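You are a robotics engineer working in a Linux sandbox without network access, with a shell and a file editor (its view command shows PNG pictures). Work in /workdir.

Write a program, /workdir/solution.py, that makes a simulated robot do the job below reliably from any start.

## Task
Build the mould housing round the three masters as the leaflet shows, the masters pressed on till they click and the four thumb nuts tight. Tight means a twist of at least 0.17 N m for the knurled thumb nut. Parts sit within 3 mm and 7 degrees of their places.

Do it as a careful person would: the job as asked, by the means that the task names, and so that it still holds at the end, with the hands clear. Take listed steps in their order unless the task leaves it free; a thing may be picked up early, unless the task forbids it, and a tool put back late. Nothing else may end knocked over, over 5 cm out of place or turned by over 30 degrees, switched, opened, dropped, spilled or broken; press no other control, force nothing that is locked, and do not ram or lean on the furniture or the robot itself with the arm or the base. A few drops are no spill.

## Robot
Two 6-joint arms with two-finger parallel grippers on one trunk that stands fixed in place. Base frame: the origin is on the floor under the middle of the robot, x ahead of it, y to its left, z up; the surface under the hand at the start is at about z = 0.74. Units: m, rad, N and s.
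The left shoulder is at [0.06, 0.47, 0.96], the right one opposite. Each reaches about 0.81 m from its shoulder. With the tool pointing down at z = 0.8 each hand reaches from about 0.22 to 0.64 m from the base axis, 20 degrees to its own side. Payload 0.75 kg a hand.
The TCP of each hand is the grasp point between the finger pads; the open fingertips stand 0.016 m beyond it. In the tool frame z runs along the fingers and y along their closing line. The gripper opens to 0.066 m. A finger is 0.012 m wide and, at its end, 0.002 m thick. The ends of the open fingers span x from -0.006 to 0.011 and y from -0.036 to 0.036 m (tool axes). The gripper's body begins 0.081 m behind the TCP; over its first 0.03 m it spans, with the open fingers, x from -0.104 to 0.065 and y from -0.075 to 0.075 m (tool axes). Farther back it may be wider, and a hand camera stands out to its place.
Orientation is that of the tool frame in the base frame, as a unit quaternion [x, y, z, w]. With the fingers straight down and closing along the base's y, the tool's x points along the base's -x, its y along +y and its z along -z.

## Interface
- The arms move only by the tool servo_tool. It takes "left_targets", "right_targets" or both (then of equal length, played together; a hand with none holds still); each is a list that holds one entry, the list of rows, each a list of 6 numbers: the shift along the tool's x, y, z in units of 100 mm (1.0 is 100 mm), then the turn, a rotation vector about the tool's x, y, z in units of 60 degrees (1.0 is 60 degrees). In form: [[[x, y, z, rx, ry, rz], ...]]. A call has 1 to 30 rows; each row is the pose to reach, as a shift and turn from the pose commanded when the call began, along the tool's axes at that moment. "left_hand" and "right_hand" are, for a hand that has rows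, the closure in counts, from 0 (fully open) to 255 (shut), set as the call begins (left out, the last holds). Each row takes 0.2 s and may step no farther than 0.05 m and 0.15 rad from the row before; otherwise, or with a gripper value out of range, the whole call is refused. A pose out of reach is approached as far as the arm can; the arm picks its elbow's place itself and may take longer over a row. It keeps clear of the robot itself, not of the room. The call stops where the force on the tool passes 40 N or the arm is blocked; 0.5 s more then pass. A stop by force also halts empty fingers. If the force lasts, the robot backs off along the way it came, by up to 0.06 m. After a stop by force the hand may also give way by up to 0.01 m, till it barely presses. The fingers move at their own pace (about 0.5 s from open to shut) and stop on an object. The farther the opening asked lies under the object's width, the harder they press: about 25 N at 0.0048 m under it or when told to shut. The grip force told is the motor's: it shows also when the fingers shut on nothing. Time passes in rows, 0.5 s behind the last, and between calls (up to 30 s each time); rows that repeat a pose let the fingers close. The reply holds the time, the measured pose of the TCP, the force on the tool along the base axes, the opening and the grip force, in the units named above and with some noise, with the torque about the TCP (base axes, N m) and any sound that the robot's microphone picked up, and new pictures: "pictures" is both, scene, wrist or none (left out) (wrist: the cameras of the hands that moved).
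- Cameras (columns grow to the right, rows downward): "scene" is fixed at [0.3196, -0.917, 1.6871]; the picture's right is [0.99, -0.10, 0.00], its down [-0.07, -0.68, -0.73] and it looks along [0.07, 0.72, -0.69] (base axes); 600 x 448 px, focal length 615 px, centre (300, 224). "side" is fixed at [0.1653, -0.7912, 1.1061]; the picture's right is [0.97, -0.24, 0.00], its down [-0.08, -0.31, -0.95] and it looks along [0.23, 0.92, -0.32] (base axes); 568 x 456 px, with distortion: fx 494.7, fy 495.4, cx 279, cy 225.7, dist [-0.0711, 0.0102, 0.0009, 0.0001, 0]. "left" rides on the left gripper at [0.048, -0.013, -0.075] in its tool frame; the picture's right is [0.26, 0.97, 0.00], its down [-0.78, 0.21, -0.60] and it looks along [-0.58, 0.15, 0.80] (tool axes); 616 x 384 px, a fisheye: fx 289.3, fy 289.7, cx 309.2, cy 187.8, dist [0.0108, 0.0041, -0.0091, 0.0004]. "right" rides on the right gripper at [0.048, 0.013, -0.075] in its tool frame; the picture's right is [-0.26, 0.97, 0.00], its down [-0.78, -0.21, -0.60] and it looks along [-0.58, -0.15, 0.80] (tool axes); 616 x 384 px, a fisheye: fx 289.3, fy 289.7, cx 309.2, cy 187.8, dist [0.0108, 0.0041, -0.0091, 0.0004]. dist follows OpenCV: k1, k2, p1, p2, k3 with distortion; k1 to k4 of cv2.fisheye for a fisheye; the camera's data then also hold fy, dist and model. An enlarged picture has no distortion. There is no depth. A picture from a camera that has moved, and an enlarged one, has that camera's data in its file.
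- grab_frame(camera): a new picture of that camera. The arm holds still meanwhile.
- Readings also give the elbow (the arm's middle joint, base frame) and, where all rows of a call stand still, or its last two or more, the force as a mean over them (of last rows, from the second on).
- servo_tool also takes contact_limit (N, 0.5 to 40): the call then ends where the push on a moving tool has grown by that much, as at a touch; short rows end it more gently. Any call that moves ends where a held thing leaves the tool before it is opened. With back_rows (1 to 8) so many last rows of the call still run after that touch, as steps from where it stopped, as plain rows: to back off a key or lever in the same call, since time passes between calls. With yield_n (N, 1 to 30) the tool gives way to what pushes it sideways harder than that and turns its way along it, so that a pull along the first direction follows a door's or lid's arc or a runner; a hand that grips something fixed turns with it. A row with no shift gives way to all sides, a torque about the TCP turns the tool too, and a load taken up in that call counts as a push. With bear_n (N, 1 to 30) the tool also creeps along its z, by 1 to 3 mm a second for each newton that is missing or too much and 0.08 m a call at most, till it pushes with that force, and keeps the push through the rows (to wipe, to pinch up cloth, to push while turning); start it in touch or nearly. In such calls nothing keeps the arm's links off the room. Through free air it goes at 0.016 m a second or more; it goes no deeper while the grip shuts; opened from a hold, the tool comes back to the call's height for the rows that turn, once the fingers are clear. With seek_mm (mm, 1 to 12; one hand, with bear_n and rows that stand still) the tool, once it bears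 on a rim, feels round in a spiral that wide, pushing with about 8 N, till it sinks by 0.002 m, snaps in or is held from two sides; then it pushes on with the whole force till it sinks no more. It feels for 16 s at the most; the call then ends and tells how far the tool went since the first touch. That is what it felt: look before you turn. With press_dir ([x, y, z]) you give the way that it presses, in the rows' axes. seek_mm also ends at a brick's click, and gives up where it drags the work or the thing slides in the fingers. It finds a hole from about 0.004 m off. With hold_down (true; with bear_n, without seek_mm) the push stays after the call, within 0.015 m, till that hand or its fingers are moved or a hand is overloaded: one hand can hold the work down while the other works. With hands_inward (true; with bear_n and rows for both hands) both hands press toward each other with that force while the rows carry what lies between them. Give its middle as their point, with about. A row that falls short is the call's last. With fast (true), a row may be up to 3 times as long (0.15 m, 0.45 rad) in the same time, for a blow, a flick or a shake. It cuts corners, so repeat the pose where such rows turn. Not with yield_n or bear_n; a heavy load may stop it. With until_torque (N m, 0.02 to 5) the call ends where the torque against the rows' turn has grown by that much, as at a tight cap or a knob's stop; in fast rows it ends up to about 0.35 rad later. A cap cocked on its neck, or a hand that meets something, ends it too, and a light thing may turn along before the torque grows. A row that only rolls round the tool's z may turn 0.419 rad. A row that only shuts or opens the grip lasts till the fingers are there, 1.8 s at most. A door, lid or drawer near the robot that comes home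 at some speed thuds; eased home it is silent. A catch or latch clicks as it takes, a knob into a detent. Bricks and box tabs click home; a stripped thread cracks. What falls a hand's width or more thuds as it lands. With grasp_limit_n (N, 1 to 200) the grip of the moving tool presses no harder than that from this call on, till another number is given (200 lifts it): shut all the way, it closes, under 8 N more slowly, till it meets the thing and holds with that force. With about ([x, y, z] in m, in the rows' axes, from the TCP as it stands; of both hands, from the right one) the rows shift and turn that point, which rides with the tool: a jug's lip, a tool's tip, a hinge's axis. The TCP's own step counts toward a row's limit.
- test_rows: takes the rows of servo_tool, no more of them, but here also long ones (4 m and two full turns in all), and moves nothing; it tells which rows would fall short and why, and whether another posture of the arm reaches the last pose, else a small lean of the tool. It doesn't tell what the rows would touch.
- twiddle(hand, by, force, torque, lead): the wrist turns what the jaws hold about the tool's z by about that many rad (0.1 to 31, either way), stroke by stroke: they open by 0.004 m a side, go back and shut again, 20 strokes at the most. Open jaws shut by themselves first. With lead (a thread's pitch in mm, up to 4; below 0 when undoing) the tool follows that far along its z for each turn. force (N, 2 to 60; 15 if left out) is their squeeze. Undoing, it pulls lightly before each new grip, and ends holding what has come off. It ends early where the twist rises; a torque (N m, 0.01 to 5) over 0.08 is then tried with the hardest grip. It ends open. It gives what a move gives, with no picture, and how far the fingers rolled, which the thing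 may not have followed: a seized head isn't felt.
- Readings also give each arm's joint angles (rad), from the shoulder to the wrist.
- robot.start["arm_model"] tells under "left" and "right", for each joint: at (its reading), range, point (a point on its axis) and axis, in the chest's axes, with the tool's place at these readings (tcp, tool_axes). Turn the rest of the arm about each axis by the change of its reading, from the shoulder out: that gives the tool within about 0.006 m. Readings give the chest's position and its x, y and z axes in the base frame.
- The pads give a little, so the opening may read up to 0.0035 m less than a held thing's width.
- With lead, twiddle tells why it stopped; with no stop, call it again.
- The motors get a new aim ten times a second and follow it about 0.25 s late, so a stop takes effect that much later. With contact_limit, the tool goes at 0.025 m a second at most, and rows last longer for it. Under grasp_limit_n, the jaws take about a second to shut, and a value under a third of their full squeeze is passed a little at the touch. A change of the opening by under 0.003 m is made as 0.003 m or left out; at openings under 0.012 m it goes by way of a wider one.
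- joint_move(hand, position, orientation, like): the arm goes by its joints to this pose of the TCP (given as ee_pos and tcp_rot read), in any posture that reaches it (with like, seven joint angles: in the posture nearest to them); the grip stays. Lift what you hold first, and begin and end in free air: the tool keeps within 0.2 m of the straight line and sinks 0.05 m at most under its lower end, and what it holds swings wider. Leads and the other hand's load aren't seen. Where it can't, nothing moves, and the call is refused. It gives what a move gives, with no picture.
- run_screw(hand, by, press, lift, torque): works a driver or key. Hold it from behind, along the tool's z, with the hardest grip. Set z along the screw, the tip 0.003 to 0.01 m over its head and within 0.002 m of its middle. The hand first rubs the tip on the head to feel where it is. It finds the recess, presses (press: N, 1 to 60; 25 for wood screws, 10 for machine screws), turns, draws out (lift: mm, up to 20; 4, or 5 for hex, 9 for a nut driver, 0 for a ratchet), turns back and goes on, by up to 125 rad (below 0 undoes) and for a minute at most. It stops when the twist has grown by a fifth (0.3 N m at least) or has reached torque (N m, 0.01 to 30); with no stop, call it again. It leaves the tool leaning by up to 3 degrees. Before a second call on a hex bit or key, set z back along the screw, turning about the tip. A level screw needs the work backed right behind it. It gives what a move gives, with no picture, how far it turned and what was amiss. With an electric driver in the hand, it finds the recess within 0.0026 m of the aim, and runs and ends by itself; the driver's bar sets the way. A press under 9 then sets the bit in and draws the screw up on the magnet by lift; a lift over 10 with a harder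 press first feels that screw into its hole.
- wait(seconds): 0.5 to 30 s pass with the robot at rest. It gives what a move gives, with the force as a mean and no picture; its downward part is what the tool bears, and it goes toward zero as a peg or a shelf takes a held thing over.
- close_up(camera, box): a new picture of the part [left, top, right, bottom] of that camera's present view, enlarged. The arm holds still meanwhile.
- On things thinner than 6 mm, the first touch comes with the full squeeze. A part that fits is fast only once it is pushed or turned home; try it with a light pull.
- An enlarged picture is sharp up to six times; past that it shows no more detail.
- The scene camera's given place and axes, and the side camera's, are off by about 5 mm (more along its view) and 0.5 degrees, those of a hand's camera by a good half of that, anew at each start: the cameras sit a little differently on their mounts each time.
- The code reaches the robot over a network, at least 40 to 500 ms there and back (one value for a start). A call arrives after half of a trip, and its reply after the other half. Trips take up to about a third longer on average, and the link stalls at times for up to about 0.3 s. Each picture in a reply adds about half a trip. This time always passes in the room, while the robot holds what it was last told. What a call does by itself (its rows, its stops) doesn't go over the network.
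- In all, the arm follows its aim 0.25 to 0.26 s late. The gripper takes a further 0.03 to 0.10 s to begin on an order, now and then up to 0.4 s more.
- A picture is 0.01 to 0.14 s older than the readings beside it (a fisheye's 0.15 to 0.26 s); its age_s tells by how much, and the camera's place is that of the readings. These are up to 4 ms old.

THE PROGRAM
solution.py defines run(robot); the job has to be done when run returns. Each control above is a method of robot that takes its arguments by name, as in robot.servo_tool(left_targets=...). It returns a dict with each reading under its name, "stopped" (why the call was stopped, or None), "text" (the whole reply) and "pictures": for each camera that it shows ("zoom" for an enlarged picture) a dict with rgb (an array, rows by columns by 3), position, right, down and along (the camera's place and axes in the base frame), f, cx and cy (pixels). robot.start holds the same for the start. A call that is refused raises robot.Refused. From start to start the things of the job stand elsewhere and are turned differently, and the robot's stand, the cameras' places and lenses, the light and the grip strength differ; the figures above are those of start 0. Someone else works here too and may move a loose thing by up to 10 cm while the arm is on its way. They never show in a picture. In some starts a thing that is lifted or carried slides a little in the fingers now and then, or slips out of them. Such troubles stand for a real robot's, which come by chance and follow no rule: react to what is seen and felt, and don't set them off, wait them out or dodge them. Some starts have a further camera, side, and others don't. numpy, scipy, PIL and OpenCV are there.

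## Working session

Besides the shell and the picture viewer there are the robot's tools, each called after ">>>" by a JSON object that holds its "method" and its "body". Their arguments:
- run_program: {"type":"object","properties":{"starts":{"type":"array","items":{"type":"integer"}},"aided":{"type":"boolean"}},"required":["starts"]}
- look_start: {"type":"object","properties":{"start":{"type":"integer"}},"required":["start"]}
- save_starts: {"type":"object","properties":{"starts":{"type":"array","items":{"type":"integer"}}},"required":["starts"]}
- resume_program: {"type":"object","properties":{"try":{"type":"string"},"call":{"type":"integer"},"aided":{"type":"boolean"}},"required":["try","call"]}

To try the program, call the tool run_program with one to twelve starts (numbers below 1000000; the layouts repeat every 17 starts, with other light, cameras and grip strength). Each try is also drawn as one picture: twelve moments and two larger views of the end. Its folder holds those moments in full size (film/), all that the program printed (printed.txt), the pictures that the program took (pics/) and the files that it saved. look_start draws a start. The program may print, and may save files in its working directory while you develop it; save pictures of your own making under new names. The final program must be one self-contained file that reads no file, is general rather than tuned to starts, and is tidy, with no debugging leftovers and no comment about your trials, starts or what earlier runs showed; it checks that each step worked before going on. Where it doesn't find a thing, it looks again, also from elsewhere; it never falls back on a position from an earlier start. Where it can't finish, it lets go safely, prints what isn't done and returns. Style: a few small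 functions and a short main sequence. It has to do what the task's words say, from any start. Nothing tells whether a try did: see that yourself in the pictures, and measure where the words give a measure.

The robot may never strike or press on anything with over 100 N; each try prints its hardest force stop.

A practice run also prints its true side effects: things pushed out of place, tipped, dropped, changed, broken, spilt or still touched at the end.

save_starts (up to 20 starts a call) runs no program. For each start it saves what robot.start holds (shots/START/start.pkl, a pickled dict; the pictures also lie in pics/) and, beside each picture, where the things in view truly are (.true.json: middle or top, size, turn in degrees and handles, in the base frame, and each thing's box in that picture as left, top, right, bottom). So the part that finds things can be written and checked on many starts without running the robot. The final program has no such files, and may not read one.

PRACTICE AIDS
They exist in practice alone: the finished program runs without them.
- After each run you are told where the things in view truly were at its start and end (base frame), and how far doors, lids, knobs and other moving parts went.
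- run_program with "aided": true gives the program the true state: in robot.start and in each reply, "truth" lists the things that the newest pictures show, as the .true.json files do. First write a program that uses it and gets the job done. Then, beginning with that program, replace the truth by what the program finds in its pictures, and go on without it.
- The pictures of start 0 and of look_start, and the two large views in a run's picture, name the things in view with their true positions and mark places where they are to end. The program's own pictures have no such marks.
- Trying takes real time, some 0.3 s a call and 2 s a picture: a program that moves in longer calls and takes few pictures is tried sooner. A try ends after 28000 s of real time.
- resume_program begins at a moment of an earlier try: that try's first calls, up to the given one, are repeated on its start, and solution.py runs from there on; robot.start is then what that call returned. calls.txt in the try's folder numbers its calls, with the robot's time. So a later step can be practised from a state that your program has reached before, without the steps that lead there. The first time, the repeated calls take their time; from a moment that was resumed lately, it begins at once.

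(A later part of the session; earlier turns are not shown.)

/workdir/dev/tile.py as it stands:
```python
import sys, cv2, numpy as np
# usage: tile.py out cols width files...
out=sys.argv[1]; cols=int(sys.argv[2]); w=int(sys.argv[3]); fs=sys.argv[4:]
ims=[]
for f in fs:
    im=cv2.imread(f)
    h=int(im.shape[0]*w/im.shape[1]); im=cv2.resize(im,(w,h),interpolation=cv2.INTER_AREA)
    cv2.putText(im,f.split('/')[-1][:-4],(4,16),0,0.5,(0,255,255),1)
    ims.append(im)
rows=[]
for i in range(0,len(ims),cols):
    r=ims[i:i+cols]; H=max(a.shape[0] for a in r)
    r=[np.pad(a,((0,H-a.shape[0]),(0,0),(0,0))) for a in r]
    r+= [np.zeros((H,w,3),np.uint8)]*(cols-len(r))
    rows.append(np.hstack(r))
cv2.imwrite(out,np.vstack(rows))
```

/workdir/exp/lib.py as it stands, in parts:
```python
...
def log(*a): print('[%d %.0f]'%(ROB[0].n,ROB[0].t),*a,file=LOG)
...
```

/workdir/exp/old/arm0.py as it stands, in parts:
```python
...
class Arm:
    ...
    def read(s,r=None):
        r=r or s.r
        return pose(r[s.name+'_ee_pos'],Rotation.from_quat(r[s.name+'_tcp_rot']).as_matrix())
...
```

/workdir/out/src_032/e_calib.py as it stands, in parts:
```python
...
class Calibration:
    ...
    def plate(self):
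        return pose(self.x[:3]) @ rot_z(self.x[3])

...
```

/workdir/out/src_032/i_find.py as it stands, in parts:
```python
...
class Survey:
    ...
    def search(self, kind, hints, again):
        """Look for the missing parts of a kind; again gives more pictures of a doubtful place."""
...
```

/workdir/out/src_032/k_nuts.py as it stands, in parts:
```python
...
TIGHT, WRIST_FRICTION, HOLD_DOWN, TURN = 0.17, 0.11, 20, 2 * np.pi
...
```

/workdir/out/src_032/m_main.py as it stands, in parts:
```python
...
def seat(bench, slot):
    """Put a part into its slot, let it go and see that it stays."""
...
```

```bash
cd /workdir; cat > dev/nuts.py <<'E'
import sys,re,glob,numpy as np
def nums(s): return np.array([float(x) for x in re.findall(r'-?\d+\.?\d*',s)])
for d in sorted(glob.glob('runs/%s_start*'%sys.argv[1])):
    L=open(d+'/log.txt').read().split('\n'); slot=-1; plate=np.zeros(5); seat=None; line=''
    print('##',d.split('start')[1],'L%d'%(int(d.split('start')[1])%17))
    for l in L:
        m=re.search(r'=== slot (\d+)',l)
        if m: slot=int(m.group(1))
        if slot<12: continue
        n=l[1:].split(' ')[0]
        m=re.search(r'seat (\w+) lean (\d+) \[(.*)\]',l)
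        if m: seat=nums(m.group(3)); print(line); line=' s%d %s%s @%s'%(slot,m.group(1)[0],m.group(2),n); st=0
        m=re.search(r' (plate|byframe) \[(.*)\] sup ([\d.]+) (\d+)',l)
        if m and m.group(1)=='plate': plate=nums(m.group(2)); psup=m.group(3)
        m=re.search(r'gate h ([-\d.]+) stray ([\d.]+)',l)
        if m: line+=' |g%.1f'%float(m.group(2))
        m=re.search(r'end h ([-\d.]+) stray ([\d.]+) load ([-\d.]+)',l)
        if m: line+=' h%.1f s%.1f'%(float(m.group(1)),float(m.group(2))); st=1
        m=re.search(r'nut (held)? fit \[(.*?)\] sup ([\d.]+)',l)
        if m and seat is not None and st:
            f=nums(m.group(2)); a=np.radians(plate[4]); R=np.array([[np.cos(a),np.sin(a)],[-np.sin(a),np.cos(a)]]); o=R@(f[:2]-plate[:2])-seat[:2]
            if m.group(1) and st==1: line+=' [%.1f %.1f z%.1f]'%(*o,f[2]); st=2
            elif not m.group(1): line+=' FREE[%.1f %.1f z%.1f t%.0f %s]'%(*o,f[2],f[3],m.group(3)); st=0
        if 'TROUBLE' in l: line+=' !!'+re.sub(r'.*persist:\d+ ','',l)[:28]+'@'+n; st=0
        m=re.search(r'TIGHT.*turned (\d+) (\w+) span (\d+) lean (\d+)',l)
        if m: line+=' TIGHT %s sp%s l%s'%(m.group(1),m.group(3),m.group(4))
    print(line)
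E
python3 dev/nuts.py 032 | cut -c1-330 | grep -v '^$'
```

```text
## 46 L12
 s12 l29 @1135 !!the left arm was stopped on @1136
 s12 l29 @1183 |g0.7 h1.1 s0.5 [-1.7 -0.3 z62.0] |g0.8 h-0.6 s0.0 [-0.5 -0.3 z62.4] FREE[-1.2 1.0 z62.8 t0 0.78] TIGHT 2344 sp107 l35
 s13 l30 @1345 !!the left arm was stopped on @1346
 s13 l13 @1395 |g0.3 h-4.2 s1.0 [0.6 0.9 z57.7] |g1.0 h-3.6 s0.9 [0.2 0.7 z58.4] |g0.5 h-4.9 s1.0 [0.4 0.7 z56.9] |g0.4 h-4.9 s0.2 [0.5 0.6 z57.5] |g0.4 h-4.6 s0.3 [-0.4 0.2 z57.9] |g0.5 h-4.3 s1.2 [0.0 0.3 z57.1] |g0.4 h-4.2 s2.2 [1.7 1.0 z58.4] !!the left arm was stopped on @1598
 s13 l1 @1662 |g0.3 h-4.4 s0.7 [1.0 -0.2 z58.8] |g0.5 h-4.6 s0.8 [0.3 0.6 z58.4] |g2.0 h-4.2 s0.7 [0.4 0.2 z58.8] |g0.2 h-4.0 s0.4 [0.7 0.8 z59.2] |g0.7 h-4.2 s1.1 [0.7 -0.0 z58.6] |g0.4 h-5.3 s0.7 [0.2 0.8 z56.7] |g0.7 h-4.7 s0.5 [0.3 0.5 z58.3] |g0.5 h-1.4 s0.2 [-0.7 -0.5 z61.8] FREE[1.8 0.8 z61.8 t0 0.33] !!the nut is not see
## 47 L13
 s12 r14 @949 |g0.6 h0.7 s0.9 [0.9 -0.0 z62.8] FREE[-0.9 -0.3 z62.5 t0 0.62] !!the right arm was stopped at@1040 !!the left arm was stopped on @1050 !!the left arm was stopped on @1056 !!the left arm was stopped on @1062 !!the left arm was stopped on @1083
## 48 L14
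 s12 l29 @1846 |g0.3 h1.8 s0.5 [-1.2 0.3 z62.8] FREE[-0.1 0.8 z63.0 t0 0.70] TIGHT 2308 sp100 l35
 s13 l1 @2009 |g0.3 h1.9 s0.2 [0.6 0.2 z63.0] FREE[0.5 0.1 z63.4 t0 0.68] TIGHT 2295 sp167 l0
 s14 r14 @2130 |g0.5 h2.8 s0.2 [2.6 -0.2 z63.0] !!the base plate is not where @2166
 s14 r14 @2235 |g0.3 h1.1 s1.8 [-0.9 -1.0 z64.0] |g0.3 h2.6 s0.8 [-4.2 0.5 z65.4] |g0.3 h2.3 s0.7 [-3.7 0.1 z65.4] |g0.9 h2.5 s1.9 [-4.5 -0.5 z65.3] |g0.4 h2.6 s1.4 [-4.5 1.7 z65.3] |g0.5 h2.6 s1.4 [-3.9 -1.1 z65.1] |g0.9 h2.6 s0.6 [-5.3 0.4 z64.9] FREE[-0.1 -0.3 z62.2 t0 0.01] !!the nut is not seen in its p@2465
 s14 r31 @2520 |g0.4 h0.9 s0.4 [1.3 -0.4 z63.1] |g0.4 h2.8 s0.5 [2.3 -0.9 z65.9] |g0.9 h3.6 s0.7 [2.0 -1.0 z64.2] !!the right arm was stopped@2602
## 49 L15
 s12 r15 @910 |g0.4 h-0.2 s0.6 [-0.2 -0.0 z62.4] FREE[0.1 0.3 z62.6 t0 0.63] TIGHT 2224 sp125 l25
 s13 l14 @1036 |g0.5 h0.5 s1.0 [-0.5 0.1 z63.1] FREE[-1.0 0.6 z63.2 t0 0.70] TIGHT 2426 sp167 l0
 s14 r16 @1171 |g0.4 h0.7 s0.3 [-0.8 -0.7 z63.2] FREE[-0.7 -0.4 z63.7 t0 0.70] TIGHT 2214 sp167 l0
 s15 r29 @1290 |g1.4 h0.7 s1.1 [-0.7 -1.0 z63.3] FREE[-0.4 -0.6 z63.4 t0 0.68] TIGHT 2316 sp167 l0
## 51 L0
 s12 r13 @906 |g0.7 h7.8 s0.7 [-1.3 -0.2 z70.9] |g0.5 h1.0 s0.4 [-0.0 -0.2 z64.6] |g0.5 h6.5 s0.7 [0.1 -1.1 z68.9] |g0.1 h0.7 s0.7 [-0.7 -0.5 z63.6] FREE[-0.7 -0.5 z63.5 t0 0.67] TIGHT 2146 sp128 l25
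 s13 l29 @1100 |g0.3 h2.2 s0.4 [0.3 0.3 z64.4] |g0.4 h2.6 s0.2 [0.4 0.4 z64.3] |g0.2 h3.4 s0.7 [0.5 0.3 z65.4] !!the base plate is not where @1168 !!the base plate is not where @1211 !!the base plate is not where @1241 !!the base plate is not where @1271 !!the base plate is not where @1301
## 53 L2
 s12 l30 @969 |g0.2 h1.3 s0.5 [-1.0 -0.2 z63.4] FREE[-0.5 0.7 z63.0 t0 0.76] TIGHT 2572 sp52 l48
 s13 l2 @1215 |g0.1 h1.2 s3.7 [0.1 -0.2 z63.8] FREE[0.1 0.1 z62.6 t0 0.65] TIGHT 2266 sp167 l0
 s14 r29 @1333 |g0.4 h0.1 s0.6 [-0.9 -0.8 z63.0] FREE[-1.3 -0.9 z63.8 t0 0.67] TIGHT 2370 sp95 l35
 s15 l1 @1511 |g0.4 h1.5 s0.3 [0.5 1.4 z63.5] |g0.5 h1.6 s0.3 [0.6 -1.7 z63.3] FREE[1.0 -0.0 z63.8 t0 0.70] TIGHT 2449 sp167 l0
## 54 L3
 s12 r31 @907 |g0.3 h-0.8 s0.8 [-0.2 -0.5 z62.3] FREE[0.2 -0.2 z62.2 t0 0.69] !!the right arm was stopped at@992 !!the left arm was stopped on @1002 !!the left arm was stopped on @1008 !!the left arm was stopped on @1014 !!the left arm was stopped on @1020
## 56 L5
 s12 r16 @1246 |g2.4 h-0.4 s0.6 [0.5 0.2 z61.8] FREE[0.5 0.2 z62.0 t0 0.69] TIGHT 2155 sp128 l25
 s13 l16 @1387 |g0.5 h-0.3 s0.5 [-0.5 0.3 z62.8] |g0.5 h0.4 s0.4 [1.4 -0.0 z62.4] |g0.4 h-0.5 s0.3 [1.7 -0.1 z62.3] |g0.4 h2.1 s0.2 [4.4 -1.2 z64.2] |g0.9 h2.6 s0.5 [2.4 -1.5 z63.8] |g0.3 h8.4 s7.0 [-5.0 5.0 z70.1] |g0.1 h0.6 s0.1 [-0.5 0.3 z62.9] !!the left arm was stopped@1611 TIGHT 2259 sp167 l0
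 s14 r40 @1763 |g0.4 h1.5 s0.4 [-0.1 -0.3 z63.4] FREE[0.1 -0.2 z63.0 t0 0.37] TIGHT 2257 sp167 l0 !!no nut is found@1860 !!no nut is found@1934 !!no nut is found@2005
## 57 L6
 s12 r14 @827 |g1.3 h1.5 s0.1 [0.7 -0.2 z64.2] |g0.3 h0.4 s0.2 [2.3 -0.5 z62.3] |g0.3 h0.1 s0.3 [-0.1 -0.2 z62.3] FREE[-0.1 -0.0 z62.8 t0 0.66] !!the nut is not seen on its s@943 !!the right arm was stopped at@993 !!the left arm was stopped on @1018 !!the left arm was stopped on @1024 !!the left arm was stopped on @1030
## 61 L10
 s12 l39 @962 |g0.4 h0.7 s0.4 [-1.6 2.8 z63.3] FREE[-0.2 -0.2 z63.1 t0 0.65] !!the nut is beside its stud@1000 !!the right hand has lost the @1054 !!the right arm was stopped at@1181 !!the left arm was stopped on @1205 !!the left arm was stopped on @1211
## 62 L11
 s12 r14 @910 |g1.1 h1.0 s0.3 [3.7 -0.2 z63.0] |g0.9 h1.2 s1.1 [1.2 -0.3 z63.4] |g0.5 h1.3 s0.2 [-0.7 -0.4 z63.4] FREE[-0.6 -0.3 z63.4 t0 0.64] TIGHT 2283 sp140 l25
 s13 l14 @1103 |g0.2 h0.3 s0.2 [-1.3 0.2 z63.6] FREE[-0.9 -0.0 z63.4 t0 0.69] TIGHT 2318 sp167 l0 !!the nut is not where it was@1214
 s14 r1 @1262 |g0.4 h2.2 s0.7 [1.8 1.7 z63.1] FREE[-0.5 0.6 z63.6 t0 0.69] TIGHT 2211 sp167 l0
 s15 r31 @1369 |g0.4 h1.6 s0.3 [0.2 -1.4 z63.5] |g0.5 h1.7 s0.3 [0.1 -1.3 z63.5] FREE[0.4 1.2 z62.9 t0 0.72] TIGHT 2282 sp167 l0
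## 67 L16
 s12 l39 @1078 |g0.6 h1.7 s1.5 [-2.0 -0.3 z63.7] |g0.6 h1.5 s2.0 [-1.5 -0.3 z63.5] |g0.4 h2.9 s1.3 [1.6 -2.1 z65.1] |g0.7 h2.7 s0.4 [0.0 1.4 z65.1] |g0.7 h1.9 s0.6 [-2.3 2.3 z63.9] !!the base plate is not where @1233
 s12 l40 @1300 |g0.2 h2.0 s0.5 [-1.0 3.4 z64.4] |g0.2 h2.2 s0.6 [-0.6 1.6 z65.5] |g0.3 h2.7 s0.3 [-0.2 1.5 z64.8] |g0.3 h2.5 s1.2 [0.2 1.6 z64.8] |g0.3 h2.5 s0.3 [-0.0 0.6 z64.4] FREE[0.1 0.4 z64.2 t0 0.60] !!the right arm was stopped at@1502 !!the left arm was stopped on @1527 !!the left arm was stopped on @1533 !!the left arm 
```

```bash
cd /workdir; awk -F'[][ ]' '$2>=1100 && $2<=1430' runs/032_start46/log.txt | cut -c1-210 | grep -v "^.*TIGHT" | head -70
```

```text
[1104 1399]     gate h 11.7 stray 1.12 load 0.2 w 23.1
[1116 1410]     end h -0.0 stray 0.97 load 2.2 w 23.1
[1122 1416]    93 frame  fit [  -4.7   -5.7   47.4    0.1 -178.1] sup 0.77 342 change [-0.1  0.3 -0.6 -0.1 -0.  -0.2]
[1122 1416] === slot 12 nut
[1122 1416]  plan nut [ -75.  215.   -5.    0. -105.]  cost 2.0 left angle 30 w 25 cpu 85
[1124 1419]    94 nut  fit [ -74.8  215.7   -3.9    0.2 -105.4] sup 0.53 88 change [-1.1  0.4  1.6  0.  -0.2 -0.1]
[1135 1431]    95 nut held fit [ -72.5  214.5   31.6    1.5 -105.7] sup 0.76 63 change [ 0.6 -0.   0.   0.5 -1.1  0. ]
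[1135 1431]    seat left lean 29 [ 45.  -75.   62.1]
[1136 1433]    STOP servo_tool stopped in row 5 (left hand): the held thing left the tool; the commanded pose is now the measured one ['stopped in row 5 (left hand): the held thing left the tool; the commanded 
[1136 1433] TROUBLE travel:1072 < bring:1712 < insert:1781 < carry:2059 < seat:2074 < fill:2091 < persist:2137 the left arm was stopped on its way
[1170 1496]    96 byframe [  -4.5   -5.6   47.4    0.1 -178.1] sup 0.70 1279
[1170 1496]    97 plate [-4.5 -5.4 -0.   0.   1.9] sup 0.72 1419
[1170 1496] STOCK 12 views; missing [] cpu 92
[1170 1496]    nut [8, -323, -5, 0, -152]; nut [-193, -161, -11, 56, -177]; nut [-50, 199, -6, 0, -3]; nut [-178, -230, -5, 0, 1]
[1170 1496]  plan nut [-50. 199.  -6.   0.  -3.]  cost 2.0 left angle 30 w 25 cpu 92
[1172 1506]    98 nut  fit [-49.4 198.9  -4.3   0.4  -4.6] sup 0.75 88 change [ 0.4  0.   1.2 -0.4  0.2 -1.5]
[1183 1517]    99 nut held fit [-50.  198.9  29.8   0.1  55.4] sup 0.69 62 change [ 0.4 -0.  -0.6 -0.4 -0.6 -0. ]
[1183 1517]    seat left lean 29 [ 45.  -75.   62.1]
[1185 1522]    100 nut held fit [ 44.3 -78.5  82.5   0.3 -42.9] sup 0.86 62 change [ 0.6  0.1 -0.5  0.1  0.3  0. ]
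[1186 1522]    101 byframe [  -4.5   -6.3   47.4    0.1 -178.1] sup 0.71 92
[1186 1522]    102 plate [-4.6 -5.7 -0.   0.   2.1] sup 0.72 91
[1198 1534]     gate h 1.9 stray 0.72 load 2.4 w 22.6
[1203 1538]     end h 1.1 stray 0.53 load 7.4 w 22.4
[1204 1538]    103 byframe [  -4.2   -6.3   47.4    0.1 -177.8] sup 0.53 98
[1204 1538]    104 plate [-3.2 -5.8 -0.   0.   2.6] sup 0.55 89
[1205 1538]    105 nut held fit [ 43.5 -79.1  62.    0.9 -42.8] sup 0.77 61 change [ 0.1 -0.1 -0.9  0.5  1.1  0. ]
[1212 1545]    106 nut held fit [ 44.3 -80.6  80.2   2.1 -42.5] sup 0.83 59 change [ 1.4  0.1 -0.5  0.  -2.4  0. ]
[1213 1545]    107 byframe [  -5.5   -6.4   47.4    0.1 -178.5] sup 0.71 91
[1213 1545]    108 plate [-5.7 -5.7 -0.   0.   1.7] sup 0.72 90
[1226 1558]     gate h -0.5 stray 0.85 load 2.8 w 22.4
[1232 1564]     end h -0.6 stray 0.03 load 2.8 w 22.1
[1233 1564]    109 byframe [  -5.6   -6.8   47.4    0.1 -178.5] sup 0.60 99
[1233 1564]    110 plate [-5.7 -5.7 -0.   0.   1.8] sup 0.50 89
[1234 1564]    111 nut held fit [ 41.1 -79.6  62.4   0.2 -43.3] sup 0.79 59 change [-0.1 -0.2  0.9  0.  -0.2  0. ]
[1241 1571]    112 byframe [  -4.9   -7.5   47.4    0.1 -178.4] sup 0.74 56
[1241 1571]    113 plate [-5.1 -7.2 -0.   0.   1.8] sup 0.00 0
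[1242 1571]    114 nut  fit [ 41.  -79.8  62.8   0.  -43.3] sup 0.78 88 change [-1.6 -0.1  0.7  0.  -0.  -0.1]
[1248 1590]     hold h 4.3 stray 1.75 load 24.5 w 0.0
[1249 1590]    115 byframe [  -4.8   -6.3   47.4    0.1 -178.9] sup 0.62 78
[1249 1590]    116 plate [-5.1 -6.3 -0.   0.   1.3] sup 0.95 13
[1250 1590]    117 nut  fit [ 40.9 -80.8  62.9   0.3 -43.8] sup 0.71 88 change [ 1.5 -0.8  0.1 -0.2  0.1 -0. ]
[1256 1598]    118 nut  fit [ 41.4 -81.3  62.3   0.1 -43.8] sup 0.73 91 change [ 0.7  0.1 -0.6  0.2 -0.  -0. ]
[1263 1622]    119 nut  fit [ 41.  -80.5  62.2   0.1 -43.8] sup 0.72 91 change [-0.8  0.3  0.6  0.2  0.  -0. ]
[1270 1646]    120 nut  fit [ 41.5 -80.3  61.1   0.1 -43.8] sup 0.74 89 change [ 0.1  0.5 -0.4 -0.  -0.1 -0. ]
[1277 1670]    121 nut  fit [ 40.9 -80.3  60.1   0.2 -43.8] sup 0.72 91 change [-0.3 -0.4 -0.2  0.1 -0.  -0. ]
[1284 1694]    122 nut  fit [ 40.5 -80.6  59.6   0.3 -43.8] sup 0.69 94 change [-0.1 -0.5  0.2  0.1  0.  -0. ]
[1291 1717]    123 nut  fit [ 40.5 -80.3  58.6   0.2 -43.8] sup 0.71 91 change [-0.2  0.2 -0.2 -0.  -0.  -0. ]
[1300 1743]    124 nut  fit [ 40.2 -80.   58.3   0.2 -43.8] sup 0.66 94 change [-0.4  0.1  0.4 -0.  -0.  -0. ]
[1314 1773]    125 nut  fit [ 40.3 -80.4  57.3   0.2 -43.8] sup 0.72 89 change [ 0.3 -0.3 -0.5 -0.1  0.  -0. ]
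[1327 1790]    126 nut  fit [ 39.6 -79.5  57.1   0.1 -43.8] sup 0.72 89 change [-1.1  0.2 -0.2 -0.1  0.2  0. ]
[1329 1794] === slot 13 nut
[1329 1794]  plan nut [-178. -230.   -5.    0.    1.]  cost 2.2 left angle 30 w 25 cpu 97
[1333 1808]    127 nut  fit [-179.  -228.8   -5.4    0.2    1.5] sup 0.71 88 change [-1.2  1.2  0.1 -0.2 -0.1  0.7]
[1345 1820]    128 nut held fit [-179.7 -227.4   24.     0.7  -73.5] sup 0.84 60 change [ 1.  -0.  -1.3  0.3  0.1 -0. ]
[1345 1820]    seat left lean 30 [45.  75.  62.1]
[1346 1823]    STOP servo_tool stopped in row 6 (left hand): the held thing left the tool; the commanded pose is now the measured one ['stopped in row 6 (left hand): the held thing left the tool; the commanded 
[1346 1823] TROUBLE travel:1072 < bring:1712 < insert:1781 < carry:2059 < seat:2074 < fill:2091 < persist:2137 the left arm was stopped on its way
[1380 1887]    129 byframe [  -7.9   -5.    47.4    0.1 -178.5] sup 0.69 1118
[1380 1887]    130 plate [-7.3 -5.6 -0.   0.   1.6] sup 0.73 1220
[1380 1887] STOCK 12 views; missing [] cpu 104
[1380 1887]    nut [7, -323, -5, 0, -132]; nut [-194, -161, -13, 54, -179]; nut [-111, -154, -6, 0, 124]
[1380 1887]  plan nut [-111. -154.   -6.    0.  124.]  cost 1.2 left angle 15 w 25 cpu 105
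[1383 1902]    131 nut  fit [-111.4 -153.7   -6.6    1.3  123.9] sup 0.49 70 change [-0.1  0.  -1.1  0.1 -1.3  0. ]
[1395 1914]    132 nut held fit [-112.5 -151.9   23.4    0.7  139. ] sup 0.59 58 change [-1.6 -0.1 -2.2  0.   2.  -0. ]
[1395 1914]    seat left lean 13 [45.  75.  62.1]
[1397 1917]    133 nut held fit [  21.6   68.4   83.     0.2 -178.3] sup 0.55 59 change [-0.  -0.1  0.8 -0.  -0.   0. ]
[1398 1917]    134 byframe [  -8.4   -5.3   47.4    0.1 -178.6] sup 0.87 84
[1398 1917]    135 plate [-7.3 -5.1 -0.   0.   1.7] sup 0.88 114
[1404 1924]     gate h 4.9 stray 0.35 load 0.3 w 23.7
[1415 1934]     end h -4.2 stray 1.02 load 2.4 w 23.7
```

```bash
cd /workdir; r=runs/032_start46; python3 dev/tile.py out/t.jpg 4 390 $r/s094.jpg $r/s095.jpg $r/s099.jpg $r/s128.jpg $r/s131.jpg $r/s132.jpg $r/s135.jpg $r/s138.jpg; tail -32 $r/log.txt | cut -c1-200; grep -n -A3 "1136\|1346" $r/calls.txt | head -20
```

```text
[1824 2345]    213 plate [-17.4   1.9   0.1   0.    7.6] sup 0.83 221
[1830 2352]     gate h 4.8 stray 0.39 load 2.1 w 22.1
[1838 2359]     end h -5.3 stray 0.70 load 1.2 w 22.1
[1839 2359]    214 byframe [ -18.8    1.9   47.5    0.1 -172.8] sup 0.69 169
[1839 2359]    215 plate [-17.3   1.9   0.1   0.    7.6] sup 0.77 217
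[1840 2359]    216 nut held fit [  17.5   83.    56.7    0.7 -172.3] sup 0.58 58 change [-0.4 -0.1  0.8  0.4  0.9  0. ]
[1848 2367]    217 nut held fit [   5.9   78.3   82.7    1.3 -172.3] sup 0.59 58 change [ 0.4  0.1 -0.8 -0.  -0.9 -0. ]
[1849 2367]    218 byframe [ -18.7    1.8   47.5    0.1 -172.6] sup 0.75 170
[1849 2367]    219 plate [-17.6   1.9   0.1   0.    7.6] sup 0.83 221
[1862 2380]     gate h 2.0 stray 0.71 load 1.1 w 22.1
[1876 2393]     end h -4.7 stray 0.50 load 1.8 w 22.1
[1877 2393]    220 byframe [ -19.1    1.9   47.5    0.1 -172.6] sup 0.71 173
[1877 2393]    221 plate [-17.5   1.9   0.1   0.    7.7] sup 0.70 218
[1878 2393]    222 nut held fit [  17.3   82.8   58.3    0.7 -172.3] sup 0.59 58 change [-0.4 -0.1  0.8  0.2  1.1 -0. ]
[1886 2400]    223 nut held fit [   7.    78.1   82.9    1.2 -172.2] sup 0.62 58 change [ 0.4  0.1 -0.8 -0.3 -1.   0. ]
[1887 2400]    224 byframe [ -19.9    2.3   47.5    0.1 -172. ] sup 0.75 168
[1887 2400]    225 plate [-18.7   2.4   0.1   0.    8.2] sup 0.84 220
[1899 2413]     gate h 1.5 stray 0.48 load 0.7 w 22.1
[1909 2422]     end h -1.4 stray 0.24 load 1.2 w 22.1
[1910 2422]    226 byframe [ -20.1    2.4   47.5    0.1 -172.2] sup 0.73 159
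[1910 2422]    227 plate [-18.5   2.4   0.1   0.    8.2] sup 0.75 218
[1911 2422]    228 nut held fit [  14.7   82.5   61.8    0.8 -171.8] sup 0.58 58 change [-0.4 -0.1  0.8  0.3  0.9  0. ]
[1917 2428]    229 byframe [ -19.8    2.2   47.5    0.1 -172.1] sup 0.79 144
[1917 2428]    230 plate [-18.6   2.3   0.1   0.    8.1] sup 0.93 94
[1918 2428]    231 nut  fit [  17.1   83.9   61.8    0.1 -172. ] sup 0.33 87 change [-1.9 -0.7 -0.4 -0.1 -0.  -0.2]
[1922 2442]     hold h 4.0 stray 4.11 load 21.1 w 0.0
[1923 2442]    232 byframe [ -19.4    2.    47.5    0.1 -171.9] sup 0.79 62
[1923 2442]    233 plate [-18.5   2.3   0.1   0.    8.1] sup 0.91 37
[1924 2442]    234 nut  fit [  14.2   83.3   61.4    0.1 -172.1] sup 0.36 87 change [ 3.1  0.1 -0.3  0.   0.1  0. ]
[1930 2449]    235 nut  fit [  14.5   80.6   61.2    0.1 -172.1] sup 0.29 87 change [ 0.   2.7 -0.3 -0.   0.   0. ]
[1930 2449] TROUBLE look:1906 < regrip:1928 < turn:1940 < tighten:1956 < screw_down:1981 < fill:2098 < persist:2137 the nut is not seen on its stud
[1930 2449] GAVE UP enough
1059:1059 1346.8 s servo_tool
1060-1060 1347.7 s servo_tool
1061-1061 1348.7 s servo_tool
1062-1062 1349.6 s servo_tool
--
1136:1136 1433.2 s servo_tool
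1137-1137 1434.0 s servo_tool
1138-1138 1436.3 s servo_tool
1139-1139 1440.3 s servo_tool
--
1346:1346 1823.1 s servo_tool
1347-1347 1824.0 s servo_tool
1348-1348 1826.3 s servo_tool
1349-1349 1830.7 s servo_tool
```

View /workdir/out/t.jpg

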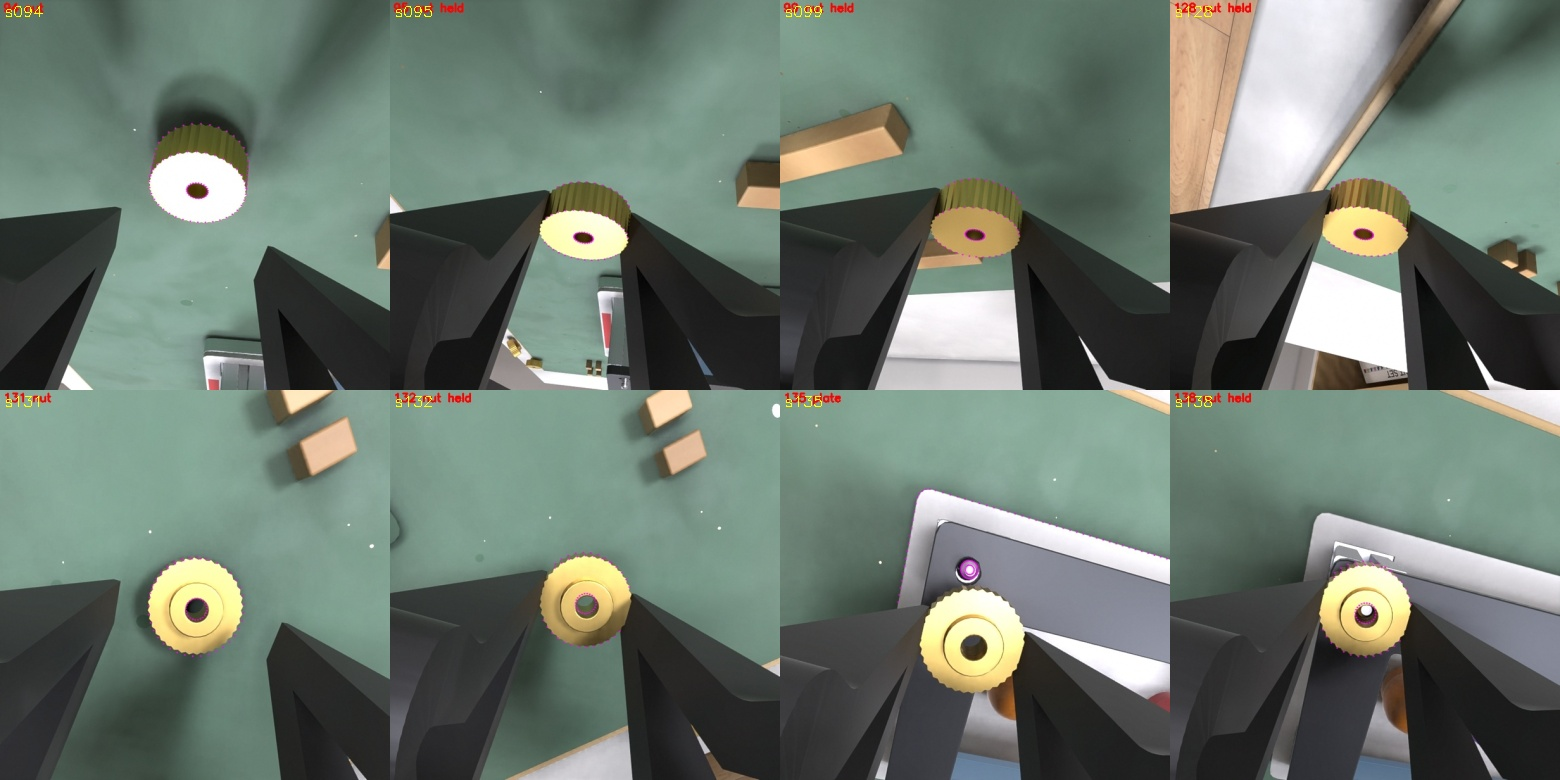

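```bash
cd /workdir; cat src/i_find.py; grep -c "left the tool" runs/03[02]_start*/log.txt | grep -v ":0"
```

```text
# ---------------------------------------------------------------- finding the parts

HUES = {"orange": (27, 11, 0.55), "red": (-2, 15, 0.45), "purple": (271, 25, 0.3), "blue": (205, 20, 0.2), "brass": (52, 16, 0.1)}
GRAIN, GOOD_MATCH, FAIR_MATCH, SURE_MATCH = 2 * MM, 0.3, 0.45, 0.53


def likeness(view, grid, grounds):
    """For each tone, where a grid looks like a part of it; grey parts are what differs from the ground round them."""
    bright = (view.rgb.min(2) > 0.8 * view.rgb.max(2)) & (view.rgb[..., 1] > 0.7 * np.percentile(view.rgb[..., 1], 98))
    white = np.median(view.rgb[bright], 0) if bright.sum() > 500 else np.full(3, 200)
    rgb = np.float32((view.sample(view.pixels(grid), cv2.GaussianBlur(view.rgb, (0, 0), 0.7)) + 1) / white)
    hue, saturation, value = cv2.split(cv2.cvtColor(rgb, cv2.COLOR_RGB2HSV))
    maps = {tone: (abs(wrap(hue - middle, 360)) < width) & (saturation > least) for tone, (middle, width, least) in HUES.items()}
    odd, level = np.zeros_like(hue), np.log(rgb)
    for ground in filter(np.any, grounds):
        plain = np.float32(ground & (np.linalg.norm(level - np.median(level[ground], 0), axis=2) < 0.5))[..., None]
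        mean = cv2.blur(level * plain, (51, 51)) / (cv2.blur(plain, (51, 51))[..., None] + 1e-4)
        odd += ground * np.clip(np.linalg.norm(level - mean, axis=2) / 0.4, 0, 1)
    maps["any"] = odd * ((saturation < 0.3) | (abs(hue - 140) < 30)) * ~maps["brass"]
    maps["black"] = (saturation < 0.25) & (value < 0.45)
    maps["brass"] = maps["brass"] + 0.2 * odd
    return {tone: np.float16(image) for tone, image in maps.items()}


def best_views(views, point, count=4):
    """Near views, from different sides, in which the fingers leave a point free."""
    points, chosen = point + block((-12, 12), (-12, 12), (0,)), []
    sights = np.array([view.T[:3, 3] - point for view in views])
    merit = np.array([view.clear(points).mean() ** 2 for view in views]) / np.linalg.norm(sights, axis=1)
    while len(chosen) < count and merit.max() > 0:
        chosen.append(views[merit.argmax()])
        merit *= np.minimum(np.linalg.norm(unit(sights) - unit(sights[merit.argmax()]), axis=1) / 0.4, 1)
    return chosen


class Survey:
    """Wide pictures laid over the ground, in which to look for loose parts."""

    def __init__(self, bench):
        self.bench, self.views, self.weights, self.maps = bench, [], [], []
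        x, y = np.mgrid[TABLE_EDGE + 4:LEAFLET_EDGE + 15:GRAIN / MM, -500:500:GRAIN / MM]
        self.grid = apply(bench.board, np.dstack([x, y, np.full_like(x, -BOARD_DEPTH)]) * MM)
        outside = np.max([BOARD[0] - x, x - BOARD[1], abs(y) - BOARD[2]], 0)
        self.grounds = outside < -6, outside > 6

    def add(self, views):
        known = [(thing.kind.shape, thing.T) for thing in self.bench.things] + [(FITTINGS, self.bench.board)]
        for view in views:
            seen, distance = view.shows(self.grid, known), np.linalg.norm(self.grid - view.T[:3, 3], axis=2)
            self.views.append(view)
            self.weights.append(np.float32(seen * sum(self.grounds) * (0.3 / distance) ** 4))
            self.maps.append(likeness(view, self.grid, [seen & ground for ground in self.grounds]))

    def places(self, kind, count):
        """The places that look most like a kind of part, leaving out what known things account for."""
        size, tried = kind.half[:2].max(), np.zeros(self.grid.shape[:2], bool)
        on_plate = (abs(apply(inv(self.bench.plate), self.grid)[..., :2]) < PLATE.corners.max(0)[:2] + 10 * MM).all(2)
        for _ in range(count):
            total = sum(weight * maps[kind.tone] for weight, maps in zip(self.weights, self.maps))
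            total, weight = (cv2.GaussianBlur(a, (0, 0), 0.6 * size / GRAIN) for a in (total, sum(self.weights)))
            image = total / (weight + 0.2 + 0.2 * cv2.dilate(weight, np.ones((41, 41)))) * np.where(on_plate, 0.25, 1)
            place = self.grid[np.unravel_index(np.where(tried, -1, image).argmax(), image.shape)]
            tried |= np.linalg.norm(self.grid - place, axis=2) < max(size, 25 * MM)
            yield place

    def fit(self, kind, T):
        """Refine a pose; one that is nearly level is made so, and counts a little more."""
        views, covers = best_views(self.views, T[:3, 3]), screens(self.bench, T)
        fit = fit_pose(views, kind.shape, T, doubt(3, 8), covers, (7, 4, 3))
        level = settled(self.bench, kind, fit.T)
        rise, tilt = gap(level, fit.T)
        if rise < 7 * MM and tilt * kind.half.max() < 3.7 * MM:
            fit.T = fit_pose(views, kind.shape, level, seen_from(level, doubt((3, 3, 0.05), (0.05, 0.05, 8))), covers, (4, 3)).T
            fit.support += 0.05
        return fit

    def examine(self, kind, place):
        """Try a kind of part in every way that it can lie at a place, and give the best fit."""
        views, relief, covers = best_views(self.views, place), self.bench.relief(), screens(self.bench, pose(place))
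        slides = np.mgrid[-8:9, -8:9, 0:1].reshape(3, -1).T * max(2 * MM, kind.half.max() / 20)
        tries = [sorted((slid(views, kind.shape, relief.dropped(kind.shape, pose(place) @ T), slides, 2, covers) for T in lies),
                        key=lambda option: -option[0])[:2] for lies in kind.lies]
        tries = sorted(itertools.chain(*tries), key=lambda option: -option[0])[:5]
        tries = [slid(views, kind.shape, relief.dropped(kind.shape, T), slides / 2, 1, covers)[1] for _, T in tries]
        return max((self.fit(kind, T) for T in tries), key=lambda fit: fit.support)

    def refind(self, kind, T):
        """Look for a part where it was last seen; it may have fallen over there."""
        fits = [self.fit(kind, T)] + ([self.examine(kind, T[:3, 3])] if kind.topple else [])
        return self.accept(kind, max(fits, key=lambda fit: fit.support), FAIR_MATCH)

    def accept(self, kind, fit, least=SURE_MATCH):
        if fit.support < least or any(gap(thing.T, fit.T)[0] < 12 * MM for thing in self.bench.things):
            return False
        self.bench.things.append(Thing(kind, fit.T))
        for view, weight in zip(self.views, self.weights):
            weight *= view.shows(self.grid, [(kind.shape, fit.T)])
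        return True

    def search(self, kind, hints, again):
        """Look for the missing parts of a kind; again gives more pictures of a doubtful place."""
        doubtful = []
        for view in self.views:
            view.slopes.clear()
        for place in itertools.chain(self.places(kind, missing(self.bench, kind) + 5), hints):
            if not missing(self.bench, kind):
                return
            fit = self.examine(kind, place)
            if not self.accept(kind, fit):
                doubtful.append((fit.support - 0.02 * len(doubtful), fit.T[:3, 3]))
        for _, place in sorted(doubtful, key=lambda option: -option[0]):
            if missing(self.bench, kind):
                self.add(again(place))
                self.accept(kind, self.examine(kind, place), FAIR_MATCH)


def missing(bench, kind):
    return KIT[kind] - sum(thing.kind is kind for thing in bench.things)


def settled(bench, kind, T):
    """The level rest, on the plate, the board or the table, that is nearest to a pose."""
    ups = np.array([(T @ like)[:3, :3] @ rest[2, :3] for rest in kind.rests for like in kind.likes])
    T = about(T[:3, 3], swing(ups[ups[:, 2].argmax()], UP)) @ T
    drops = bench.board[2, 3] - np.array([0, BOARD_DEPTH, TABLE_DEPTH]) * MM - apply(T, kind.shape.corners)[:, 2].min()
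    return shift(z=min(drops, key=abs)) @ T


def look_round(bench, point):
    """Wide pictures of a place from several sides."""
    x, y, _ = apply(inv(bench.board), point) / MM
    arm, views = bench.arms[int(point[1] < 0)], []
    park(bench, bench.other(arm))
    with contextlib.suppress(Trouble):
        for dx, dy in (-70, 0), (20, 60), (20, -60):
            views += overview(bench, arm, x + dx, y + dy, 0.22)
    return views


def take_stock(bench):
    """Find the plate and every part that is not built in yet, first where it is expected and then anywhere."""
    survey, views = Survey(bench), []
    for arm in sorted(bench.arms, key=lambda arm: -gap(arm.tool, rest_pose(arm))[0]):
        for x, y in [(-130, 70), (-130, 290), (-60, 400), (130, 300), (130, 100), (0, 100)]:
            views += overview(bench, arm, x, y * arm.side)
        park(bench, arm)
    if not bench.blind:
        track_plate(bench, best_views(views, bench.plate[:3, 3]), 12 * MM, rot_z(np.arange(-20, 21, 5) * DEG))
    for slot in bench.slots:
        if slot.thing and not slot.done:
            slot.thing.slot, slot.thing = None, None
    expected = [(t.kind, t.T) for t in bench.things if t.slot is None] or [(kind, bench.board @ T) for kind, T in HOMES]
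    bench.things, bench.blind = [t for t in bench.things if t.slot is not None], False
    survey.add(views)
    gone = [(kind, T) for kind, T in expected if not survey.refind(kind, T)]
    for kind in KIT:
        survey.search(kind, [T[:3, 3] for other, T in gone if other is kind], functools.partial(look_round, bench))
    debug_stock(bench, survey)
runs/030_start40/log.txt:1
runs/030_start43/log.txt:2
runs/032_start46/log.txt:2
runs/032_start48/log.txt:1
runs/032_start56/log.txt:1
runs/032_start67/log.txt:1
```

```bash
cd /workdir; cat src/h_plan.py
```

```text
# ---------------------------------------------------------------- choosing grasps and regrasps

REGRASP, SPARE, SKEWS = 4.0, 6 * MM, np.array([0, -12, 12]) * DEG


class Slot:
    """Where a part has to go, in the plate's axes; it engages at entry above that, and may slide the last bit by itself."""

    def __init__(self, kind, x, y, z, entry, yaw=0):
        self.kind, self.T, self.entry = kind, shift(x * MM, y * MM, z * MM) @ rot_z(yaw * DEG), entry * MM
        self.slide = 16 * MM if entry > 40 else 0
        self.thing, self.done, self.turned = None, False, 0


def sits(bench, thing, slot):
    """Whether a part is in a slot, to judge by its last sighting; a nut may be anywhere along its thread."""
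    offset = apply(inv(bench.plate), thing.T[:3, 3]) - slot.T[:3, 3]
    offset[2] -= np.clip(offset[2], -5 * MM, 0) * (thing.kind is NUT)
    return np.linalg.norm(offset) < 4 * MM and gap(thing.T @ thing.kind.likes, bench.plate @ slot.T)[1].min() < 10 * DEG


def strain(arm, relief, poses, widths, rise=30 * MM, short=0):
    """How awkward tool poses are for an arm; infinite where it cannot get within short of them or would touch something."""
    costs = np.full(poses.shape[:-2], np.inf)
    halves = np.broadcast_to(np.round((widths / 2 + SPARE) / MM).astype(int), costs.shape)
    for half in np.unique(halves):
        fit = (halves == half) & (abs(poses[..., 2, 1]) < 0.55) & (poses[..., 2, 2] < -0.3)
        if fit.any():
            slack = np.minimum(arm.slack(shift(z=short) @ poses[fit]), arm.slack(shift(z=rise) @ poses[fit]))
            fit[fit] = slack > 0.03
            room = relief.room(poses[fit], hand_points(int(half)))
            steep = np.maximum(poses[fit][:, 2, 2] + 0.7, 0) + poses[fit][:, 2, 1] ** 2
            stretch = 0.25 / (arm.joints(poses[fit])[:, 2] - 0.2) ** 2
            lacking = np.maximum(0.03 - arm.slack(poses[fit]), 0) if short else 0
            costs[fit] = 0.05 / slack[slack > 0.03] + stretch + np.array([np.inf, 3, 0.7, 0])[room] + 8 * steep + 200 * lacking
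            for T in arm.unlucky:
                costs[fit] += 1.5 * (np.dot((12, 3), gap(T, poses[fit])) < 1.5)
    return costs


def standing(thing):
    return abs(thing.T[2, 2]) > 0.7


def skewed(thing, poses, angle):
    """Tool poses turned so that the part turns to suit as the fingers shut: a wall tips in its rack, others swivel."""
    if thing.kind in WALLS and standing(thing):
        return about(thing.T[:3, 3] - 17 * MM * UP, turn(np.multiply.outer(angle / 2, thing.T[:3, 1]))) @ poses
    return about(apply(poses, PINCH), rot_z(angle)) @ poses


def pick_costs(bench, relief, thing):
    """The cost of taking a part as it lies, by arm, skew, like of the part and grasp."""
    kind = thing.kind
    poses = skewed(thing, (thing.T @ kind.likes)[:, None] @ kind.grasps, SKEWS[:, None, None])
    costs = np.array([strain(arm, relief, poses, kind.widths) for arm in bench.arms])
    return costs + 2 * (1 + poses[..., 2, 2]) + kind.risks + 10 * abs(SKEWS)[:, None, None]


def free_spots(bench, relief, shun=None, count=9):
    """Level places, well apart and far from everything, where a part may be put down."""
    x, y = np.mgrid[-165:100:10, -305:306:10].reshape(2, -1) * MM
    grid = np.ix_(*(low + np.arange(n) * MM for low, n in zip(relief.LOW, relief.SIZE)))
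    free = cv2.distanceTransform(np.uint8(relief.heights < ground_height(*grid) + 2 * MM), cv2.DIST_L2, 3)
    places = np.c_[x, y, ground_height(x, y)]
    clearance = free[relief.cells(places)] * MM
    merit = np.where(clearance > 35 * MM, np.minimum(clearance, 0.06) - 0.08 * abs(y) - 0.2 * abs(x + 0.145), -np.inf)
    if shun is not None:
        merit[np.linalg.norm(apply(bench.board, places) - shun[:3, 3], axis=1) < 0.11] = -np.inf
    spots = []
    while len(spots) < count and merit.max() > -np.inf:
        spots.append(places[merit.argmax()])
        merit[np.linalg.norm(places - spots[-1], axis=1) < 55 * MM] = -np.inf
    return bench.board @ pose(spots)


def stances(kind):
    """Ways to let a part go on the ground: its pose, the rest that it comes to, and how far it topples into that."""
    options = []
    for number, (tilt, spin) in enumerate(kind.stances):
        for topple in (0, kind.topple / 2, kind.topple) if tilt == 0 else (0,):
            for twist in {spin, kind.stances[-1][1]} if tilt == 0 else (spin,):
                for side in (1, -1) if tilt + topple else (1,):
                    T = kind.grounded(rot_y(side * (tilt + topple) * DEG) @ rot_z(twist * DEG))
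                    for yaw in range(0, 360, 15):
                        rest = (yaw + 90 - 90 * side) % (360 // kind.flips) if tilt % 180 else (yaw + twist) % (360 // kind.spins)
                        options.append((rot_z(yaw * DEG) @ T, 24 * number + rest // 15, topple))
    return map(np.array, zip(*options))


@functools.cache
def hands_apart(kind):
    """For each grasp of one hand and each of the other (on each like of the part), whether both fit on it at once."""
    second = (kind.likes[:, None] @ kind.grasps).reshape(-1, 4, 4)
    points = np.r_[PALM.skin(20 * MM), finger_shape(8).skin(9 * MM)]
    apart = np.zeros((len(kind.grasps), len(second)), bool)
    for k, first in enumerate(kind.grasps):
        solids = PALM.solids + finger_shape(round((kind.widths[k] / 2 + SPARE) / MM)).solids
        wide = np.flatnonzero(second[:, :3, 2] @ first[:3, 2] < 0.2)
        moved = apply(inv(first) @ second[wide], points)
        apart[k, wide] = np.all([solid.distance(moved).min(1) > 12 * MM for solid in solids], 0)
    return apart.reshape(len(kind.grasps), len(kind.likes), -1)


class Plan:
    """The cheapest way to get a part into its slot, by way of the board or the other hand where need be."""

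    def __init__(self, bench, thing, slot, detour=False):
        self.bench, self.thing, self.slot, self.kind, self.detour = bench, thing, slot, thing.kind, detour
        self.relief = bench.relief(thing)
        self.seats = bench.plate @ slot.T @ self.kind.likes
        self.onward = np.array([self.seating(arm, self.kind.grasps, self.kind.widths).min(0) for arm in bench.arms])
        self.direct, self.stops = self.onward.copy(), None
        self.facings = [(0, 0, 0)] if standing(thing) else [(0, 0, 0), (0, 40, 0), (0, 40, 40), (0, 40, -40), (0, 0, 40), (0, 0, -40)]

    def seating(self, arm, grasps, widths):
        lean = np.arccos(np.clip(-grasps[:, 2, 2], -1, 1))
        off_centre = np.hypot(*apply(grasps, PINCH)[:, :2].T)
        costs = strain(arm, self.relief, self.seats[:, None] @ grasps, widths - 3 * MM, self.slot.entry + 12 * MM, self.slot.slide)
        return costs + 4 * lean ** 2 + 20 * off_centre

    def add_stops(self):
        """Work out what it costs to go on from each place and rest on the board."""
        kind, spots = self.kind, free_spots(self.bench, self.relief, self.thing.T if self.detour else None)
        poses, rests, topples = stances(kind)
        self.stops = (spots[:, None] @ poses).reshape(-1, 4, 4)
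        rests = (72 * np.arange(len(spots))[:, None] + rests).ravel()
        topples = np.tile(topples, len(spots))
        costs = np.array([strain(arm, self.relief, self.stops[:, None] @ kind.grasps, kind.widths) for arm in self.bench.arms])
        for _ in range(3):
            worth = np.full(rests.max() + 1, np.inf)
            np.minimum.at(worth, rests[topples == 0], (costs + kind.risks + self.onward[:, None]).min((0, 2))[topples == 0])
            self.worth = worth[rests] + REGRASP + topples / 20
            by_stop = (costs + self.worth[:, None]).min(1)
            self.onward = np.minimum(self.direct, by_stop)
        if self.detour:
            self.onward = by_stop

    def meetings(self, giver, grasps):
        """For a wall in these grasps: the cheapest pose in the air to pass it on, and the other hand's grasp."""
        kind, taker = self.kind, self.bench.other(giver)
        rolls = (rot_x(np.arange(24) * 15 * DEG) @ rot_z(np.array([0, np.pi]))[:, None]).reshape(-1, 4, 4)
        air = (pose((0.34, 0, 0.93)) @ turn(np.array(self.facings) * DEG)[:, None] @ rolls).reshape(-1, 4, 4)
        second = (kind.likes[:, None] @ kind.grasps).reshape(-1, 4, 4)
        costs = []
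        for arm, held in ((giver, grasps), (taker, second)):
            poses = air[:, None] @ held
            slack = np.minimum(arm.slack(poses), arm.slack(poses @ shift(z=-50 * MM)))
            clear = apply(poses.reshape(-1, 4, 4), PALM.corners)[..., 2].min(1).reshape(slack.shape) > STAND_TOP + 15 * MM
            costs.append(np.where((slack > 0.1) & clear & (poses[..., 2, 2] < 0.05), 0.2 / np.maximum(slack, 0.1), np.inf))
        nearest = np.add(*gap(grasps[:, None], kind.grasps) * np.array([30, 1])[:, None, None]).argmin(1)
        onward = np.tile(self.onward[self.bench.arms.index(taker)], len(kind.likes))
        taking = np.where(hands_apart(kind).reshape(len(kind.grasps), -1)[nearest], onward, np.inf)
        options = []
        for giving, onward in zip(costs[0].T, taking):
            total = giving[:, None] + costs[1] + onward
            where, which = np.unravel_index(total.argmin(), total.shape)
            options.append((total.min() + REGRASP, air[where], *divmod(which, len(kind.grasps))))
        return options

    def first_grasp(self):
        """Cost and arm, then skew, like of the part and number of the grasp with which to pick it up."""
        kind, costs = self.kind, pick_costs(self.bench, self.relief, self.thing)
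        if self.detour or (costs + self.onward[:, None, None]).min() > REGRASP + 2:
            if kind.topple:
                self.add_stops()
            for _ in range(2 * (kind in WALLS)):
                passing = [[option[0] for option in self.meetings(arm, kind.grasps)] for arm in self.bench.arms]
                self.onward = np.minimum(self.direct, passing)
        total = costs + self.onward[:, None, None]
        side, skew, like, number = np.unravel_index(total.argmin(), total.shape)
        return total.min(), self.bench.arms[side], SKEWS[skew], like, number

    def next_move(self, arm):
        """What to do with the part as it truly sits in the hand: the kind of move and its goal."""
        grasp, width = inv(arm.hold)[None], np.array([arm.width + 1.5 * MM])
        costs = self.seating(arm, grasp, width)[:, 0] + (np.inf if self.detour else 0)
        options = [(costs.min(), "seat", self.slot.T @ self.kind.likes[costs.argmin()])]
        if costs.min() > REGRASP and self.kind.topple:
            if self.stops is None:
                self.add_stops()
            costs = strain(arm, self.relief, self.stops @ grasp, width) + self.worth
            options.append((costs.min(), "rest", self.stops[costs.argmin()]))
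        elif costs.min() > REGRASP and self.kind in WALLS:
            cost, *meeting = self.meetings(arm, grasp)[0]
            options.append((cost, "pass", meeting))
        cost, move, goal = min(options, key=lambda option: option[0])
        if cost == np.inf:
            raise Trouble("no way to go on with the " + self.kind.name)
        return move, goal


def leaflet():
    """All slots in the order of the leaflet's steps."""
    top = 48 - POCKET_DEPTH
    return ([Slot(kind, 0, y, kind.half[2] / MM + 0.5, PEG_TOP - 0.5) for kind, y in ((EGG, 40), (CRYSTAL, 0), (CONE, -40))]
            + [Slot(POST, x, y, top - 24, STUD_TOP + POCKET_DEPTH) for x, y in STUDS[::-1]]
            + [Slot(LONG_WALL, x, 0, 22, top) for x in (45, -45)]
            + [Slot(SHORT_WALL, 0, y, 22, top, 90) for y in (75, -75)]
            + [Slot(FRAME, 0, 0, top + 3, STUD_TOP - top)]
            + [Slot(NUT, x, y, STUD_TOP + 4.8, 1.7) for x, y in STUDS[::-1]])
```

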